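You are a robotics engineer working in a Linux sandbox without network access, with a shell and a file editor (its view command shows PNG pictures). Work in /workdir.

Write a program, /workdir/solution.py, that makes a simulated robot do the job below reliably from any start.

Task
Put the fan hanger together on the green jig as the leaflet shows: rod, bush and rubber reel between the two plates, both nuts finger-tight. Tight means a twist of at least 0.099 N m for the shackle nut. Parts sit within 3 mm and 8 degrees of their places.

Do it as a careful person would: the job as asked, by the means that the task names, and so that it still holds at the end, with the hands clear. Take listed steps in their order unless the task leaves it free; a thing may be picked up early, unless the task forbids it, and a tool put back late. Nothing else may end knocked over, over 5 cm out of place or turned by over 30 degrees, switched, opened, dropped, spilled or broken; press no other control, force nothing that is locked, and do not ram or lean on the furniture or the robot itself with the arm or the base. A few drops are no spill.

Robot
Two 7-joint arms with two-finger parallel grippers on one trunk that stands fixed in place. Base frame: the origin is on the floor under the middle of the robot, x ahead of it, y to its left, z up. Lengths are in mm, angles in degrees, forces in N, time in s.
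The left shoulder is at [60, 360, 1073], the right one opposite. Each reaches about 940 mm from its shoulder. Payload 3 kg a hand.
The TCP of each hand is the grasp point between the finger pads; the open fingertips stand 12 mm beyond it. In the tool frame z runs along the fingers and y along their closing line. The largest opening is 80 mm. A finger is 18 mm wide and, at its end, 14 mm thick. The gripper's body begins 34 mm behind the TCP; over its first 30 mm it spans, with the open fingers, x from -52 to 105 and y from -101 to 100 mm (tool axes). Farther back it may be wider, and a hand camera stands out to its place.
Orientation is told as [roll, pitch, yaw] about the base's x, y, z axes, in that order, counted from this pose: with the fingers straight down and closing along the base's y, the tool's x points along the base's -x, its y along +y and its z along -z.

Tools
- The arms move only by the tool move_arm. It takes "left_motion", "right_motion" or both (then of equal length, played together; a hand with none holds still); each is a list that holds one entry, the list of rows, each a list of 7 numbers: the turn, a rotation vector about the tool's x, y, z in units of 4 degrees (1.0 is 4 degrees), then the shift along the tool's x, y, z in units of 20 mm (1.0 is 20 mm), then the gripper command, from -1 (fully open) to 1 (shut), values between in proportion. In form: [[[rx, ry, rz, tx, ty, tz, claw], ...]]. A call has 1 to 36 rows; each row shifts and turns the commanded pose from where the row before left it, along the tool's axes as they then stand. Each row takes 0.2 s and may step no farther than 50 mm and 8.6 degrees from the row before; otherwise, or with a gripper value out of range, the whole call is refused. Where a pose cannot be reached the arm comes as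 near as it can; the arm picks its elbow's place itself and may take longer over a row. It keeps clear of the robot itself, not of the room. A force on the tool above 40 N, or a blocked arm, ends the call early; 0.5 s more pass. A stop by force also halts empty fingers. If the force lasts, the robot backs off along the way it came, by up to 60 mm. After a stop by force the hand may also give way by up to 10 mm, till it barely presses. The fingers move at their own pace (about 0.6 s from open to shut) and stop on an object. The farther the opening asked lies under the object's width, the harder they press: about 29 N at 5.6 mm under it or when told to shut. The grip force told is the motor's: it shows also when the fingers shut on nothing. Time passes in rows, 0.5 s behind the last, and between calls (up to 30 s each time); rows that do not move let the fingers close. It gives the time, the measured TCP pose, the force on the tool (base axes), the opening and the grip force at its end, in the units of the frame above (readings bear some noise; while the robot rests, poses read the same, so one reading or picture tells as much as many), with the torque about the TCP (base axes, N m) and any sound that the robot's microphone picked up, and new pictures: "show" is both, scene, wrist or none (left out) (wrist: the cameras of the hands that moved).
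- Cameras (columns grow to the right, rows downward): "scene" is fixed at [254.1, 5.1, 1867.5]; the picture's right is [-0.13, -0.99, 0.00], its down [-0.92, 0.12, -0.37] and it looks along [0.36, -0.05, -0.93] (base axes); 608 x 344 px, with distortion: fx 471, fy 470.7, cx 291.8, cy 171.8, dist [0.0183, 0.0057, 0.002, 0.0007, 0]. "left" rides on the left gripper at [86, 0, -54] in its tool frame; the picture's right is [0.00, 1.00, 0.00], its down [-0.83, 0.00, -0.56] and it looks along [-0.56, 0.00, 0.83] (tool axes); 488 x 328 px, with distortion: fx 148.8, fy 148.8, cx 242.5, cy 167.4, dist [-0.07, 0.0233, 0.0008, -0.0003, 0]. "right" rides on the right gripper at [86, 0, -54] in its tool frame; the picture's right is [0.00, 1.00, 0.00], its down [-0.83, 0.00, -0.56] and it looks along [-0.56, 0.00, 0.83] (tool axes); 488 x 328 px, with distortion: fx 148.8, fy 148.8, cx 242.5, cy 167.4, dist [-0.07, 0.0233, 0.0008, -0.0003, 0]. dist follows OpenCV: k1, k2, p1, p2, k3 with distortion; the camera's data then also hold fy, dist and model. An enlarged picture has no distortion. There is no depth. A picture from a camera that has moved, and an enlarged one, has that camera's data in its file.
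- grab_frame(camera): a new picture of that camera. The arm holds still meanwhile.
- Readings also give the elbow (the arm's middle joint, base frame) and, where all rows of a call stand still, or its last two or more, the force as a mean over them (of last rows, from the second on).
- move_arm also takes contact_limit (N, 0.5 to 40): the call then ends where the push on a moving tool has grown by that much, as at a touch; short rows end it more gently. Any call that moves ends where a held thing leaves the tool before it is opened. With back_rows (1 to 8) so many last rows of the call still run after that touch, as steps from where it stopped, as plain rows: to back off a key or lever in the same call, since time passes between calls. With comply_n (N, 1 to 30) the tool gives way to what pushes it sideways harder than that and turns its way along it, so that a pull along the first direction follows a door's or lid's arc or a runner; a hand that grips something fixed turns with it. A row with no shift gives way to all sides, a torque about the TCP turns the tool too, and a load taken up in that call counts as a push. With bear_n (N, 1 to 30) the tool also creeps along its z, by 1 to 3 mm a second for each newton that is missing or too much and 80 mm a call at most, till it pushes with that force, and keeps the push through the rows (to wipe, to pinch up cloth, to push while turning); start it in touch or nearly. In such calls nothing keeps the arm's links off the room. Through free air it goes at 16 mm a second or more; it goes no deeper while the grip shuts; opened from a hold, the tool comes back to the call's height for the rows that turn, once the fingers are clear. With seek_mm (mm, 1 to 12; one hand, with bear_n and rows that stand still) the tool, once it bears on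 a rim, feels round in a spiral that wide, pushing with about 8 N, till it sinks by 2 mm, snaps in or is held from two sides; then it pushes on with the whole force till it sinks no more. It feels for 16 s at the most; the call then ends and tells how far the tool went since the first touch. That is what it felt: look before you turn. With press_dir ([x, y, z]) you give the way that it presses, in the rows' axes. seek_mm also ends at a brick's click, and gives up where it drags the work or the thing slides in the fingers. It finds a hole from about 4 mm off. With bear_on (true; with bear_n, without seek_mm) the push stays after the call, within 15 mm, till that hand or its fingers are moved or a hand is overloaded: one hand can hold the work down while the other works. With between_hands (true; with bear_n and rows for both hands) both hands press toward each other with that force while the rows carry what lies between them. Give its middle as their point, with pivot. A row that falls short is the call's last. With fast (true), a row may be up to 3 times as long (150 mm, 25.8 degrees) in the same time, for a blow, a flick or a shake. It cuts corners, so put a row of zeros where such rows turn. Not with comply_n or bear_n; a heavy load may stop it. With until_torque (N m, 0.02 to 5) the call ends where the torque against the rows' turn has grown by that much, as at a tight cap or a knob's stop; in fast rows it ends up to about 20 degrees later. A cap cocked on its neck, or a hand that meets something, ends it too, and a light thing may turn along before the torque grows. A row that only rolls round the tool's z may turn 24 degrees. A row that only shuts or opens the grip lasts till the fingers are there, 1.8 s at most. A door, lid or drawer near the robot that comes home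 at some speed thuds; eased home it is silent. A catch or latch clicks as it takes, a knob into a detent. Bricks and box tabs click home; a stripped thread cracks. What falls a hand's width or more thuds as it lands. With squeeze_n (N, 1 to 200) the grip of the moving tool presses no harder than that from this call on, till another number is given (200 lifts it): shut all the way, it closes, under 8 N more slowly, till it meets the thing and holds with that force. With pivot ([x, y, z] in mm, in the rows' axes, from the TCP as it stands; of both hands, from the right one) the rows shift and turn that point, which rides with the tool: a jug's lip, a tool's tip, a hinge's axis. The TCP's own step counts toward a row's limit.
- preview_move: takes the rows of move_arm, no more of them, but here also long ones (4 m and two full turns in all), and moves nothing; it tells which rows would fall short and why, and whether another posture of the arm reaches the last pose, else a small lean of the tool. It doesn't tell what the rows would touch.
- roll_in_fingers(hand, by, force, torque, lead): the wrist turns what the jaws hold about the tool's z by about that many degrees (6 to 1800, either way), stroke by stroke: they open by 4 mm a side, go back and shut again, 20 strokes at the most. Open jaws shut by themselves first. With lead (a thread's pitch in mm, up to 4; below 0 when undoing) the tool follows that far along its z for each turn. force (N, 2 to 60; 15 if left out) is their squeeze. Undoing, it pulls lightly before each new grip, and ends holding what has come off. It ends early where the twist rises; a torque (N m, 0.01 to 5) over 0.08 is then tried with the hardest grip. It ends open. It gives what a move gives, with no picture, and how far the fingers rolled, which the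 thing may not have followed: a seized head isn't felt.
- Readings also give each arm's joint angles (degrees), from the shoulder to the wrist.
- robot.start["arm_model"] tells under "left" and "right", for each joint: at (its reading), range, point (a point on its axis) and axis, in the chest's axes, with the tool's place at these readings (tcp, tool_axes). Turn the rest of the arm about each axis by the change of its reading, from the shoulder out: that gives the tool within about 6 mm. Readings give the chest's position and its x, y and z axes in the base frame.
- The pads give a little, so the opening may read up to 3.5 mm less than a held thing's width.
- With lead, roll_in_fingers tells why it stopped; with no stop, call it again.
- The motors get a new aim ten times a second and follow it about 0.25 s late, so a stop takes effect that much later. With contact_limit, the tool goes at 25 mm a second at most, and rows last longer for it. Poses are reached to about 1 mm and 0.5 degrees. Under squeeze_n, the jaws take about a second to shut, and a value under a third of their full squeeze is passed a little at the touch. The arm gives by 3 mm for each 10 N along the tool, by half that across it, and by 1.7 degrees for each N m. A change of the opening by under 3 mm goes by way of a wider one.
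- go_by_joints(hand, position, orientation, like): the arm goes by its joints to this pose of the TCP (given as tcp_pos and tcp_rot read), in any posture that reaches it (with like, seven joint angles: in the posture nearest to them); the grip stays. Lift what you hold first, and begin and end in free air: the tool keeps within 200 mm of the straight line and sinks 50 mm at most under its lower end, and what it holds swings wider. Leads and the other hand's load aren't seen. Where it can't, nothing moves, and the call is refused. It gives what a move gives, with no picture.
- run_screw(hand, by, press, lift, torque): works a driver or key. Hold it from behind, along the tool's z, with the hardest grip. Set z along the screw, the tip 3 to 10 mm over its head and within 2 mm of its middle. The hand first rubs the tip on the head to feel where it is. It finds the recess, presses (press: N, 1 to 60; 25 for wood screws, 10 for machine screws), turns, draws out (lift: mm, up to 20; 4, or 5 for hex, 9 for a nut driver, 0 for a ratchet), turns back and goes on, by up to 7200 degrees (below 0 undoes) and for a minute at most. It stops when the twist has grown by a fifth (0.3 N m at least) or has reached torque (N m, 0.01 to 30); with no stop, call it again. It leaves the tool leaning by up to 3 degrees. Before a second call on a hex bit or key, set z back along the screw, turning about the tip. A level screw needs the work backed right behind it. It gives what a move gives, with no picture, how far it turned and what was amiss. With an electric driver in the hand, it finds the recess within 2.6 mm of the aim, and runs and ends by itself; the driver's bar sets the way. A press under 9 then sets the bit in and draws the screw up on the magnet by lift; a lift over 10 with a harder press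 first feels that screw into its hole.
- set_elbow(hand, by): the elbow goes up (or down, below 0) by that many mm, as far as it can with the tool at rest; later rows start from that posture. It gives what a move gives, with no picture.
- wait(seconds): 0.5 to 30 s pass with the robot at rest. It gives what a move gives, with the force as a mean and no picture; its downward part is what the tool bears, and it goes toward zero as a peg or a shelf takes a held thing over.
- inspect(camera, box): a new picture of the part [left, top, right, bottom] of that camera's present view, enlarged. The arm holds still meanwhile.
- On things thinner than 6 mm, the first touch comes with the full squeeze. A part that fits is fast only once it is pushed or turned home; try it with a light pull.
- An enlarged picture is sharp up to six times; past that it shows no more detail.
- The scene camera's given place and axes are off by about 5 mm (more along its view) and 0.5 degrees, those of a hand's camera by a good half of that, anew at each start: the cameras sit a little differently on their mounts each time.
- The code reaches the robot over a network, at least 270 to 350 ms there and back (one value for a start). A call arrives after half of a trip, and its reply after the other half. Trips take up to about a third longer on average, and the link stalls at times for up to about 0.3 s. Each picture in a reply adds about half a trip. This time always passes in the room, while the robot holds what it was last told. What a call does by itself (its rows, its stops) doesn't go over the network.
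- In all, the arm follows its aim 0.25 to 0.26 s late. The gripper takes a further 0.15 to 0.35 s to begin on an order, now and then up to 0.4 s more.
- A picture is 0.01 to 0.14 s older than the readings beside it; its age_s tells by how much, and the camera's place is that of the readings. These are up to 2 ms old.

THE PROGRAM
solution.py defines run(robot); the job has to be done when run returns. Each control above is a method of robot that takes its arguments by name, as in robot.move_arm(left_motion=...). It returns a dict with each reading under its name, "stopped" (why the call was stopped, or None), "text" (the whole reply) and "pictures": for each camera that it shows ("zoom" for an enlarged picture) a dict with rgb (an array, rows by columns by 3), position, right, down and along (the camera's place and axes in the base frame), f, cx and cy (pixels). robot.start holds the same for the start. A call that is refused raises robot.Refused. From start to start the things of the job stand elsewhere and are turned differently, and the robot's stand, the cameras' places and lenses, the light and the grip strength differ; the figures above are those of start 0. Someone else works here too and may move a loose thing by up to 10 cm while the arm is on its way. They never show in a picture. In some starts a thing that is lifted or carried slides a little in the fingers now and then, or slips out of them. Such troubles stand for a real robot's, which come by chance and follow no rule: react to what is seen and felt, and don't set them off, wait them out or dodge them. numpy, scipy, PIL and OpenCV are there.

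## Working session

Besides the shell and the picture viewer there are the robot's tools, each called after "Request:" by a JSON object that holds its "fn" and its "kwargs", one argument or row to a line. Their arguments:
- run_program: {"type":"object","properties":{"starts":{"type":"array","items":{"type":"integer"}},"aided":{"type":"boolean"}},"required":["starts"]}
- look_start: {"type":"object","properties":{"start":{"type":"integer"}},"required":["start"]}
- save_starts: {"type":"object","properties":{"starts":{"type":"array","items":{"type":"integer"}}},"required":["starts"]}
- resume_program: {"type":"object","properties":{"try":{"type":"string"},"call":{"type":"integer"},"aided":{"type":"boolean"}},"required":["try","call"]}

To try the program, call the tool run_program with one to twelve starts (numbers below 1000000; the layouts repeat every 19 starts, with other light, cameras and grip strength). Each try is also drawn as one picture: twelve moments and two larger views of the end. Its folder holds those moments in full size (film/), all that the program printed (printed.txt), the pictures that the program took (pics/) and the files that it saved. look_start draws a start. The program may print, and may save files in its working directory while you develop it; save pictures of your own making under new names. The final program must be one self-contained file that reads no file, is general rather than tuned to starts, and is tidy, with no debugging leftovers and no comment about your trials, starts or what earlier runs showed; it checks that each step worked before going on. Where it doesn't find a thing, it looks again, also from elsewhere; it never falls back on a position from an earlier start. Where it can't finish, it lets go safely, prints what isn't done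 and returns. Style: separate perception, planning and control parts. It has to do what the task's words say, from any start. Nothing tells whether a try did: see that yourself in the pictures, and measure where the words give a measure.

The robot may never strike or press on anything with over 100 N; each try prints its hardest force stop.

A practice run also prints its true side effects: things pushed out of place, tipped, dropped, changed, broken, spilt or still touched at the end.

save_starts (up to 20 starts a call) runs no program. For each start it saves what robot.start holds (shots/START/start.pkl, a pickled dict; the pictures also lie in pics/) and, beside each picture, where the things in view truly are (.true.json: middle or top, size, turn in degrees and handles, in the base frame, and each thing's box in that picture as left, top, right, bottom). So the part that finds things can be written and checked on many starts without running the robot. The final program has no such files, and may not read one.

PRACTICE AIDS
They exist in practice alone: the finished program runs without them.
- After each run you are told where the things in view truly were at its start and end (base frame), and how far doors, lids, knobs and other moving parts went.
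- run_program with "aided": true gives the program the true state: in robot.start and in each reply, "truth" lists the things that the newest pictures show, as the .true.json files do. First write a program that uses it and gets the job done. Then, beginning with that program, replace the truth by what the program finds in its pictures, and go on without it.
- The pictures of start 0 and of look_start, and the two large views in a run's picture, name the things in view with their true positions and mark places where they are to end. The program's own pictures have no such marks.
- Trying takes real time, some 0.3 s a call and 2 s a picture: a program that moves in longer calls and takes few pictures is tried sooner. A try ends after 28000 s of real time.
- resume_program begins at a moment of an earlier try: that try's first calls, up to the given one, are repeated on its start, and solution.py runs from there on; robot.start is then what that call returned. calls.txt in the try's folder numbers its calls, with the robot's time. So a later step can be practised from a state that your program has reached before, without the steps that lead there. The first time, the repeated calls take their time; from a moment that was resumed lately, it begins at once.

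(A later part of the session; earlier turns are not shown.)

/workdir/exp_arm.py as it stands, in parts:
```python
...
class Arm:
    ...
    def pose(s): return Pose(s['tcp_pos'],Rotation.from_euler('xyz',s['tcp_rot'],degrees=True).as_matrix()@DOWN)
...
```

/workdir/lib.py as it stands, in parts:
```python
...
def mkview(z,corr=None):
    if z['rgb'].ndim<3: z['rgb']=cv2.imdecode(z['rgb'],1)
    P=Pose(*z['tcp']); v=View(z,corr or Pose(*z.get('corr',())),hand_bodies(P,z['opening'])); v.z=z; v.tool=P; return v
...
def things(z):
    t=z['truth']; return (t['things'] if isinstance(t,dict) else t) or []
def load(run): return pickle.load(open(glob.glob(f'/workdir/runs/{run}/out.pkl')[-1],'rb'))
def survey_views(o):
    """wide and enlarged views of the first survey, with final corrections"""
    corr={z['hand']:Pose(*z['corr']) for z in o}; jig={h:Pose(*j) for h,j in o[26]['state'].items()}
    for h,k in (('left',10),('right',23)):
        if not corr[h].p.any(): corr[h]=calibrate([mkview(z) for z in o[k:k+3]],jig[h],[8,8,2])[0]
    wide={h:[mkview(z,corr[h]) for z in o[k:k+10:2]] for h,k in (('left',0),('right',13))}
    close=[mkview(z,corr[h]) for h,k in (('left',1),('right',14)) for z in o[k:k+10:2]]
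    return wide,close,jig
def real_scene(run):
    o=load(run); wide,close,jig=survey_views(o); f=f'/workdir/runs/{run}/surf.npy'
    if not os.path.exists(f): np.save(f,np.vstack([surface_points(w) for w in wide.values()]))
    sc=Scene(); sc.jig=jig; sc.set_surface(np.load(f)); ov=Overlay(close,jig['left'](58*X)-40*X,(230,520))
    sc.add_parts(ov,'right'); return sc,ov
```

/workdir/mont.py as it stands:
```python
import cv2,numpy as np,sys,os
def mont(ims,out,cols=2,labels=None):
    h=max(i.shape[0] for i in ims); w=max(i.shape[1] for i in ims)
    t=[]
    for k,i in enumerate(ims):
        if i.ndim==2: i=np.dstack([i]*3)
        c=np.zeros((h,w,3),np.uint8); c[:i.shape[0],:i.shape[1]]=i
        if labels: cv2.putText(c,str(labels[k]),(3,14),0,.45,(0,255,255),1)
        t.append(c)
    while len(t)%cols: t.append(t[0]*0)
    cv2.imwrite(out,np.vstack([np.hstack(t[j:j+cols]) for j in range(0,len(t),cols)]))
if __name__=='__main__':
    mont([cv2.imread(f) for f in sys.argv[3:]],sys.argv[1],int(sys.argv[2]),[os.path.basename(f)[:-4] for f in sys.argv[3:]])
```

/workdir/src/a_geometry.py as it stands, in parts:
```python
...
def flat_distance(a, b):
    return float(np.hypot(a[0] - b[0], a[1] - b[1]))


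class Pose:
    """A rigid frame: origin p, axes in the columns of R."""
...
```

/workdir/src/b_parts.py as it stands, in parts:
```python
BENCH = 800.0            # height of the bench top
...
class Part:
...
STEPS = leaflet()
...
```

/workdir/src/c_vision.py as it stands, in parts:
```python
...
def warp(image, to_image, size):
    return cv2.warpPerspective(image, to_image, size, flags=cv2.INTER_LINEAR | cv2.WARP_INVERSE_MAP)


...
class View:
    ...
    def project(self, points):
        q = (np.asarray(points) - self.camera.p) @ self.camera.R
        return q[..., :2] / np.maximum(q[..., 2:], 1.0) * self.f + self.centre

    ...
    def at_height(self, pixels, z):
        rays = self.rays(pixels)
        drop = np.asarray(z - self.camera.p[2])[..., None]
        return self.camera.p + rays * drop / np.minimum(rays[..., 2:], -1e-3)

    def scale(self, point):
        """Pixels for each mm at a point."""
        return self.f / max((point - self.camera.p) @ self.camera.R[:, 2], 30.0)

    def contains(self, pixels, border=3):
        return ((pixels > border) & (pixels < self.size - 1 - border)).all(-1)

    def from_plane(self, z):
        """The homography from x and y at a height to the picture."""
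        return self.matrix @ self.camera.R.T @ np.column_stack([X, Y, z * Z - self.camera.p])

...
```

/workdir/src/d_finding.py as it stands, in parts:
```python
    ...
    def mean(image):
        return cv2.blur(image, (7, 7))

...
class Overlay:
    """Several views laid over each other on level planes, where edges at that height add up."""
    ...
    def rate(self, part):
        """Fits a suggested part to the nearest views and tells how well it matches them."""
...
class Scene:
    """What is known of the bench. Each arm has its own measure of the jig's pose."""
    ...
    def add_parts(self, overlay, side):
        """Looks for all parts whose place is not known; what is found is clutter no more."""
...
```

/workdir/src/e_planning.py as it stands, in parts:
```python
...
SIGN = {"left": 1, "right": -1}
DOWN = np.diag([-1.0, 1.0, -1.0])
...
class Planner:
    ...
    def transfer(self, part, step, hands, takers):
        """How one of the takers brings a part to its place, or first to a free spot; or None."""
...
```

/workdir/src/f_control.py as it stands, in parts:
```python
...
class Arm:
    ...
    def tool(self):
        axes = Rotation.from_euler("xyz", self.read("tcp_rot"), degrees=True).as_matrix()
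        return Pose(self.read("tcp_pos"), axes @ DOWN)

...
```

```bash
cd /workdir && cat > t24.py <<'E'
from lib import *
cases=pickle.load(open('chg.pkl','rb')); out=[]; seen=set(); cur=None
for run,i,kind,first in cases:
    if run!=cur:
        cur=run; o=load(run); wide,close,jig=survey_views(o)
        sc=Scene(); sc.jig=jig; sc.add_parts(Overlay(close,jig['left'](58*X)-40*X,(230,520)),'right')
        pickle.dump([(p.kind.name,p.pose.p,p.pose.R) for p in sc.loose],open(f'runs/{run}/laid.pkl','wb'))
    v=mkview(o[i]); a=min([c for c in close if c.z['hand']==v.z['hand']],key=lambda c:np.linalg.norm(c.camera.p-v.camera.p))
    J=Pose(*o[i]['state'][v.z['hand']])
    fitted=[(next(s for s in STEPS if s.name==n).kind.name,(J@Pose(*p)).p,(J@Pose(*p)).R) for n,p in o[i]['fitted'].items()]
    known=[(p.kind.name,p.pose.p,p.pose.R) for p in sc.loose]
    st=[x for x in things(o[i]) if x['name'].endswith(kind) and min(np.linalg.norm(Part(KN[n],Pose(p,R)).middle-x['centre']) for n,p,R in known+fitted)>3.5]
    if not st: continue
    key=(run,tuple(np.round(np.array(st[0]['centre'])/8)),id(a))
    if key in seen: continue
    seen.add(key)
    out.append(dict(run=run,i=i,kind=kind,a=dict(a.z,corr=v.z['corr']),b=v.z,laid=known,fitted=fitted,true=[x['centre'] for x in st],J=(J.p,J.R)))
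pickle.dump(out,open('chg2.pkl','wb')); print(len(out))
E
time python3 t24.py
cat > t25.py <<'E'
from lib import *
C=pickle.load(open('chg2.pkl','rb')); ims=[];lab=[]
for c in C:
    if (c['run'][-3:],c['i']) not in (('108',70),('105',131),('100',85),('107',152)): continue
    a,b=mkview(c['a']),mkview(c['b'])
    w=warp(a.tone,a.from_plane(805)@np.linalg.inv(b.from_plane(805)),b.size); d=b.tone-w; d-=np.median(d,axis=(0,1))
    im=b.rgb[...,::-1].astype(np.uint8).copy(); cv2.circle(im,tuple(np.int32(b.project(c['true'][0]))),18,(255,0,255))
    ims+=[im,np.clip(128+300*d[...,::-1],0,255).astype(np.uint8)]; lab+=[c['run'][-3:]]*2
mont(ims,'v/a.png',2,lab)
E
python3 t25.py
```

```text
46
real	2m45.755s
user	3m3.820s
sys	0m2.315s
```

View /workdir/v/a.png

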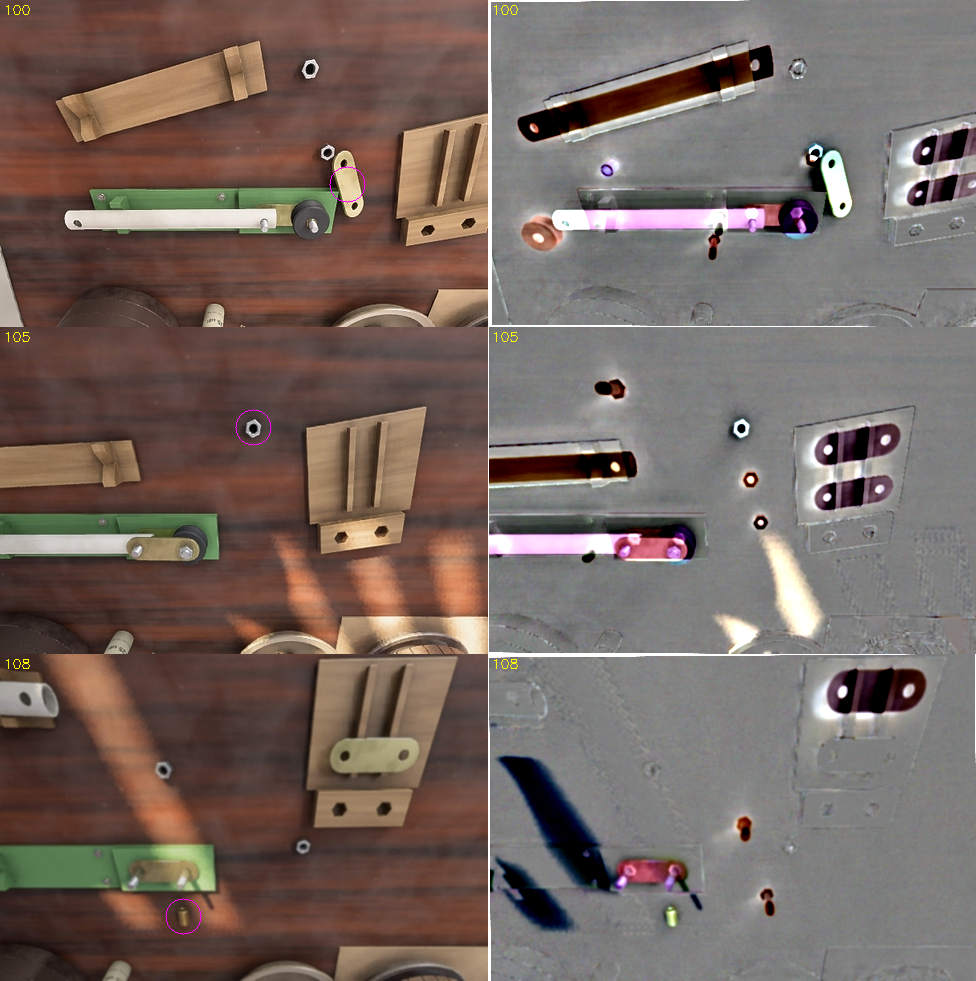

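```bash
cd /workdir && cat > t26.py <<'E'
from lib import *
C=pickle.load(open('chg2.pkl','rb'))
def spots(before, after, kind, known, mode):
    to_before = before.from_plane(BENCH+5) @ np.linalg.inv(after.from_plane(BENCH+5))
    then = warp(before.tone, to_before, after.size)
    now=after.tone
    if mode[0]=='g':
        def sharp(t): return np.sqrt(sum(cv2.Sobel(t,-1,*o,scale=1/8)**2 for o in ((1,0),(0,1))).mean(2))
        new=np.clip(sharp(now)-1.3*cv2.dilate(sharp(then),None)-mode[1],0,0.1)
    else:
        d0,d1=(t-cv2.GaussianBlur(t,(0,0),mode[2]) for t in (then,now))
        new=np.linalg.norm(d1-np.clip(d1,np.minimum(1.3*cv2.erode(d0,None),0),np.maximum(1.3*cv2.dilate(d0,None),0)),axis=2)
        new=np.clip(new-mode[1],0,mode[3])
    explained = cv2.dilate((then[..., 0] < 3).astype(np.uint8),np.ones((9,9)))
    for shape, pose in (part.body for part in known):
        cv2.fillConvexPoly(explained, cv2.convexHull(np.int32(after.project(pose(shape.corners)))), 1)
    new*=cv2.dilate(explained, np.ones((9, 9)), borderValue=1)==0
    size=min(kind.radius,30)*after.scale(after.at_height(after.centre,BENCH))
    new=cv2.GaussianBlur(new,(0,0),0.5*size)*size**2
    peaks=np.argwhere((new==ndimage.maximum_filter(new,int(2*size)))&(new>0.01))
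    peaks=peaks[np.argsort(-new[tuple(peaks.T)])][:8]
    return after.at_height(peaks[:,::-1],BENCH+10),new[tuple(peaks.T)]
for mode in (('g',.02),('g',.04),('d',.06,2,.2),('d',.1,2,.2),('d',.05,1.3,.1),('d',.12,3,.3)):
    res=[]
    for c in C:
        a,b=mkview(c['a']),mkview(c['b']); k=KN[c['kind']]
        if not b.contains(b.project(c['true'][0]),8): continue
        sp,st=spots(a,b,k,[Part(KN[n],Pose(p,R)) for n,p,R in c['laid']+c['fitted']],mode)
        r=[j for j,s in enumerate(sp) if min(flat_distance(s,b.at_height(b.project(t),BENCH+10)) for t in c['true'])<10+.6*k.radius]
        res.append(f"{c['kind'][:2]}{r[0] if r else '-'}:{st[r[0]] if r else 0:.0f}/{max([0]+[s for j,s in enumerate(st) if j not in r]):.0f}")
    print(mode,' '.join(res))
E
python3 t26.py
```

```text
('g', 0.02) re0:7/0 ro2:10/13 pl0:13/0 pl0:14/0 bo0:11/4 bo0:10/2 re1:4/4 re0:3/3 ro1:8/10 bo0:8/0 ro1:10/12 pl0:10/3 pl0:11/2 bo0:5/0 pl0:13/5 bo0:10/8 bo0:7/0 bo0:8/0 bo0:7/0 re0:6/0 ro2:8/14 nu0:3/1 nu0:3/1 nu0:4/1 nu0:4/1 nu0:4/1 bo0:10/1 bo0:8/1 pl0:7/0 ro1:9/13 pl0:10/5 bu0:5/2 bu0:5/0 re-:0/0 ro1:7/8 nu0:4/0 nu0:2/0 nu0:2/0 bo0:8/2 bu0:4/3 bu0:4/3 bu0:4/2 bo0:10/0 bo0:12/0 bo0:12/0 pl0:12/0
('g', 0.04) re0:5/0 ro2:8/12 pl0:12/0 pl0:13/0 bo0:9/3 bo0:9/1 re1:2/4 re2:2/3 ro1:7/9 bo0:7/0 ro1:8/11 pl0:9/3 pl0:10/1 bo0:4/0 pl0:12/5 bo2:5/9 bo0:6/0 bo0:7/0 bo0:5/0 re0:4/0 ro2:7/13 nu0:3/0 nu0:3/0 nu0:4/1 nu0:4/0 nu0:4/1 bo0:9/0 bo0:6/1 pl0:5/0 ro1:8/12 pl0:9/4 bu0:4/1 bu0:4/0 re-:0/0 ro1:6/8 nu0:4/0 nu0:2/0 nu0:2/0 bo0:7/1 bu0:3/2 bu0:3/2 bu0:3/2 bo0:8/0 bo0:10/0 bo0:10/0 pl0:11/0
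('d', 0.06, 2, 0.2) re0:12/0 ro-:0/34 pl0:35/1 pl0:32/0 bo0:25/4 bo0:25/2 re1:4/6 re2:3/5 ro2:18/23 bo0:18/1 ro-:0/37 pl0:29/5 pl0:33/3 bo0:9/0 pl0:31/10 bo2:9/23 bo0:15/0 bo0:18/0 bo0:13/1 re0:8/0 ro2:21/40 nu0:6/1 nu0:8/1 nu0:8/1 nu0:8/1 nu0:7/1 bo0:24/1 bo0:13/2 pl0:12/0 ro1:26/38 pl0:26/13 bu0:7/2 bu0:7/0 re-:0/1 ro1:12/20 nu0:8/1 nu0:5/1 nu0:5/0 bo0:13/2 bu0:4/3 bu0:4/3 bu0:5/3 bo0:18/0 bo0:19/0 bo0:25/0 pl0:29/1
('d', 0.1, 2, 0.2) re0:9/0 ro-:0/29 pl0:31/0 pl0:27/0 bo0:22/3 bo0:21/1 re1:2/4 re1:2/3 ro2:14/18 bo0:14/1 ro2:16/33 pl0:26/3 pl0:29/2 bo0:7/0 pl0:26/8 bo2:8/19 bo0:12/0 bo0:15/0 bo0:9/0 re0:4/0 ro2:19/35 nu0:6/1 nu0:7/1 nu0:7/1 nu0:7/0 nu0:7/1 bo0:21/1 bo0:10/2 pl0:9/0 ro1:23/34 pl0:23/12 bu0:6/1 bu0:5/0 re-:0/0 ro1:8/17 nu0:7/1 nu0:5/1 nu0:4/0 bo0:9/1 bu0:3/2 bu0:3/2 bu0:3/2 bo0:14/0 bo0:15/0 bo0:21/0 pl0:24/0
('d', 0.05, 1.3, 0.1) re0:5/0 ro-:0/14 pl0:15/0 pl0:14/0 bo0:11/3 bo0:11/1 re1:1/2 re2:1/2 ro2:8/10 bo0:9/1 ro2:9/15 pl0:13/3 pl0:14/2 bo0:4/0 pl0:14/4 bo2:4/11 bo0:6/0 bo0:8/0 bo0:6/0 re0:3/0 ro2:9/17 nu0:3/1 nu0:4/1 nu0:4/1 nu0:4/1 nu0:4/0 bo0:11/1 bo0:7/1 pl0:6/1 ro1:12/16 pl0:11/6 bu0:3/1 bu0:3/0 re-:0/0 ro1:5/9 nu0:4/1 nu0:3/1 nu0:2/0 bo0:6/1 bu0:2/1 bu0:2/1 bu0:2/1 bo0:8/0 bo0:8/0 bo0:11/0 pl0:13/0
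('d', 0.12, 3, 0.3) re0:15/0 ro-:0/52 pl0:54/0 pl0:47/0 bo0:40/4 bo0:38/2 re1:3/7 re2:3/6 ro2:24/31 bo0:22/1 ro-:0/60 pl0:44/4 pl0:50/3 bo0:11/0 pl0:41/13 bo2:12/32 bo0:24/0 bo0:26/0 bo0:17/0 re0:9/0 ro2:33/63 nu0:8/2 nu0:11/1 nu0:11/2 nu0:11/0 nu0:10/1 bo0:41/0 bo0:14/2 pl0:14/0 ro1:42/60 pl0:41/18 bu0:11/3 bu0:10/0 re-:0/0 ro1:16/28 nu0:11/0 nu0:7/1 nu0:6/0 bo0:17/1 bu0:5/4 bu0:6/4 bu0:6/4 bo0:26/0 bo0:26/0 bo0:41/0 pl0:40/0
```

```bash
cd /workdir && cp -r src old/src_019 && cat > t27.py <<'E'
from lib import *
# planner on the real scenes, all steps
for run in sys.argv[1:]:
    sc,ov=real_scene(run); pl=Planner(sc); J=sc.jig['left']; out=[]; t=time.time()
    hands={h:Pose([390,480*SIGN[h],1100],DOWN) for h in SIGN}
    for st in STEPS:
        part=next(p for p in sc.loose if p.kind is st.kind); r=pl.transfer(part,st,hands,SIGN)
        out.append(f"{r.side[0]}{'' if r.direct else 'R'}{'M' if getattr(r,'grip',0) and r.grip not in st.kind.grips else ''}{r.cost:.0f}/{np.degrees(np.arcsin(r.tool.R[2,0])):.0f}")
        sc.loose.remove(part); sc.fitted[st]=Pose(st.place)
    print(run,*out,f'{time.time()-t:.0f}s',[(s.kind.name,round(float(ov.rate(s)),2)) for s in getattr(sc,'stands',[])],flush=True)
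E
R="017_start0 017_start2 017_start7 017_start9 017_start14 018_start1 018_start3 018_start4"; R2="018_start5 018_start6 018_start8 018_start10 018_start11 018_start12 018_start13 018_start15 018_start18"; echo $R > R1.txt; echo $R2 > R2.txt
export OMP_NUM_THREADS=1 OPENBLAS_NUM_THREADS=1; python3 t27.py $R > p1.txt & python3 t27.py $R2 > p2.txt; wait; cat p1.txt p2.txt | tee plan_before.txt
```

```text
017_start0 l4/0 l5/0 l27/0 l20/0 l50/38 l7/0 l12/0 l12/0 l12/0 7s []
017_start2 l6/0 l7/0 l23/0 r17/0 r7/0 l7/0 l22/0 l14/0 l18/0 7s []
017_start7 lR81/-20 l4/0 l27/0 r17/0 r31/-23 l8/0 l13/0 l13/0 l12/0 12s []
017_start9 r6/0 l7/0 l23/0 r16/0 r5/0 l8/0 l20/0 l13/0 l20/0 9s []
017_start14 l6/0 l6/0 l26/0 l29/-10 rR42/0 l29/0 l13/0 l13/0 l12/0 15s []
018_start1 l6/0 l6/0 l27/0 r17/0 r32/30 l8/0 l13/0 l13/0 l12/0 8s []
018_start3 l4/0 l7/0 l23/0 r37/-20 r7/0 l14/0 l22/0 l12/0 l12/0 10s []
018_start4 r14/-10 l27/-23 r41/-20 r31/-10 r19/-10 r11/0 l34/-23 r20/-10 r17/0 12s []
018_start5 l21/-20 l14/-10 l25/0 l36/-10 rR43/0 r27/10 l23/0 l13/0 l21/-10 11s []
018_start6 l4/0 l4/0 l29/0 r17/0 r32/30 l8/0 l13/0 l16/0 l13/0 11s []
018_start8 l7/0 l30/30 l25/0 r46/-23 r37/-23 r27/10 l24/0 l13/0 l16/0 10s []
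018_start10 l7/0 r7/0 l23/0 r24/0 r25/10 r16/0 l23/0 l13/0 l19/0 5s []
018_start11 l5/0 l6/0 l24/0 l37/-20 l17/-10 l27/0 l19/0 l13/0 l24/0 11s []
018_start12 r5/0 r7/0 l25/0 r16/0 r9/0 r11/0 l23/0 l38/-10 r21/-10 6s []
018_start13 l5/0 l5/0 l23/0 l20/0 r22/-10 l7/0 l20/0 l12/0 l68/10 8s []
018_start15 l6/0 l6/0 l27/0 r18/0 r38/38 l7/0 l13/0 l13/0 r13/0 7s []
018_start18 l4/0 l5/0 l26/0 l20/0 r26/10 l6/0 l12/0 l12/0 l18/0 11s []
```

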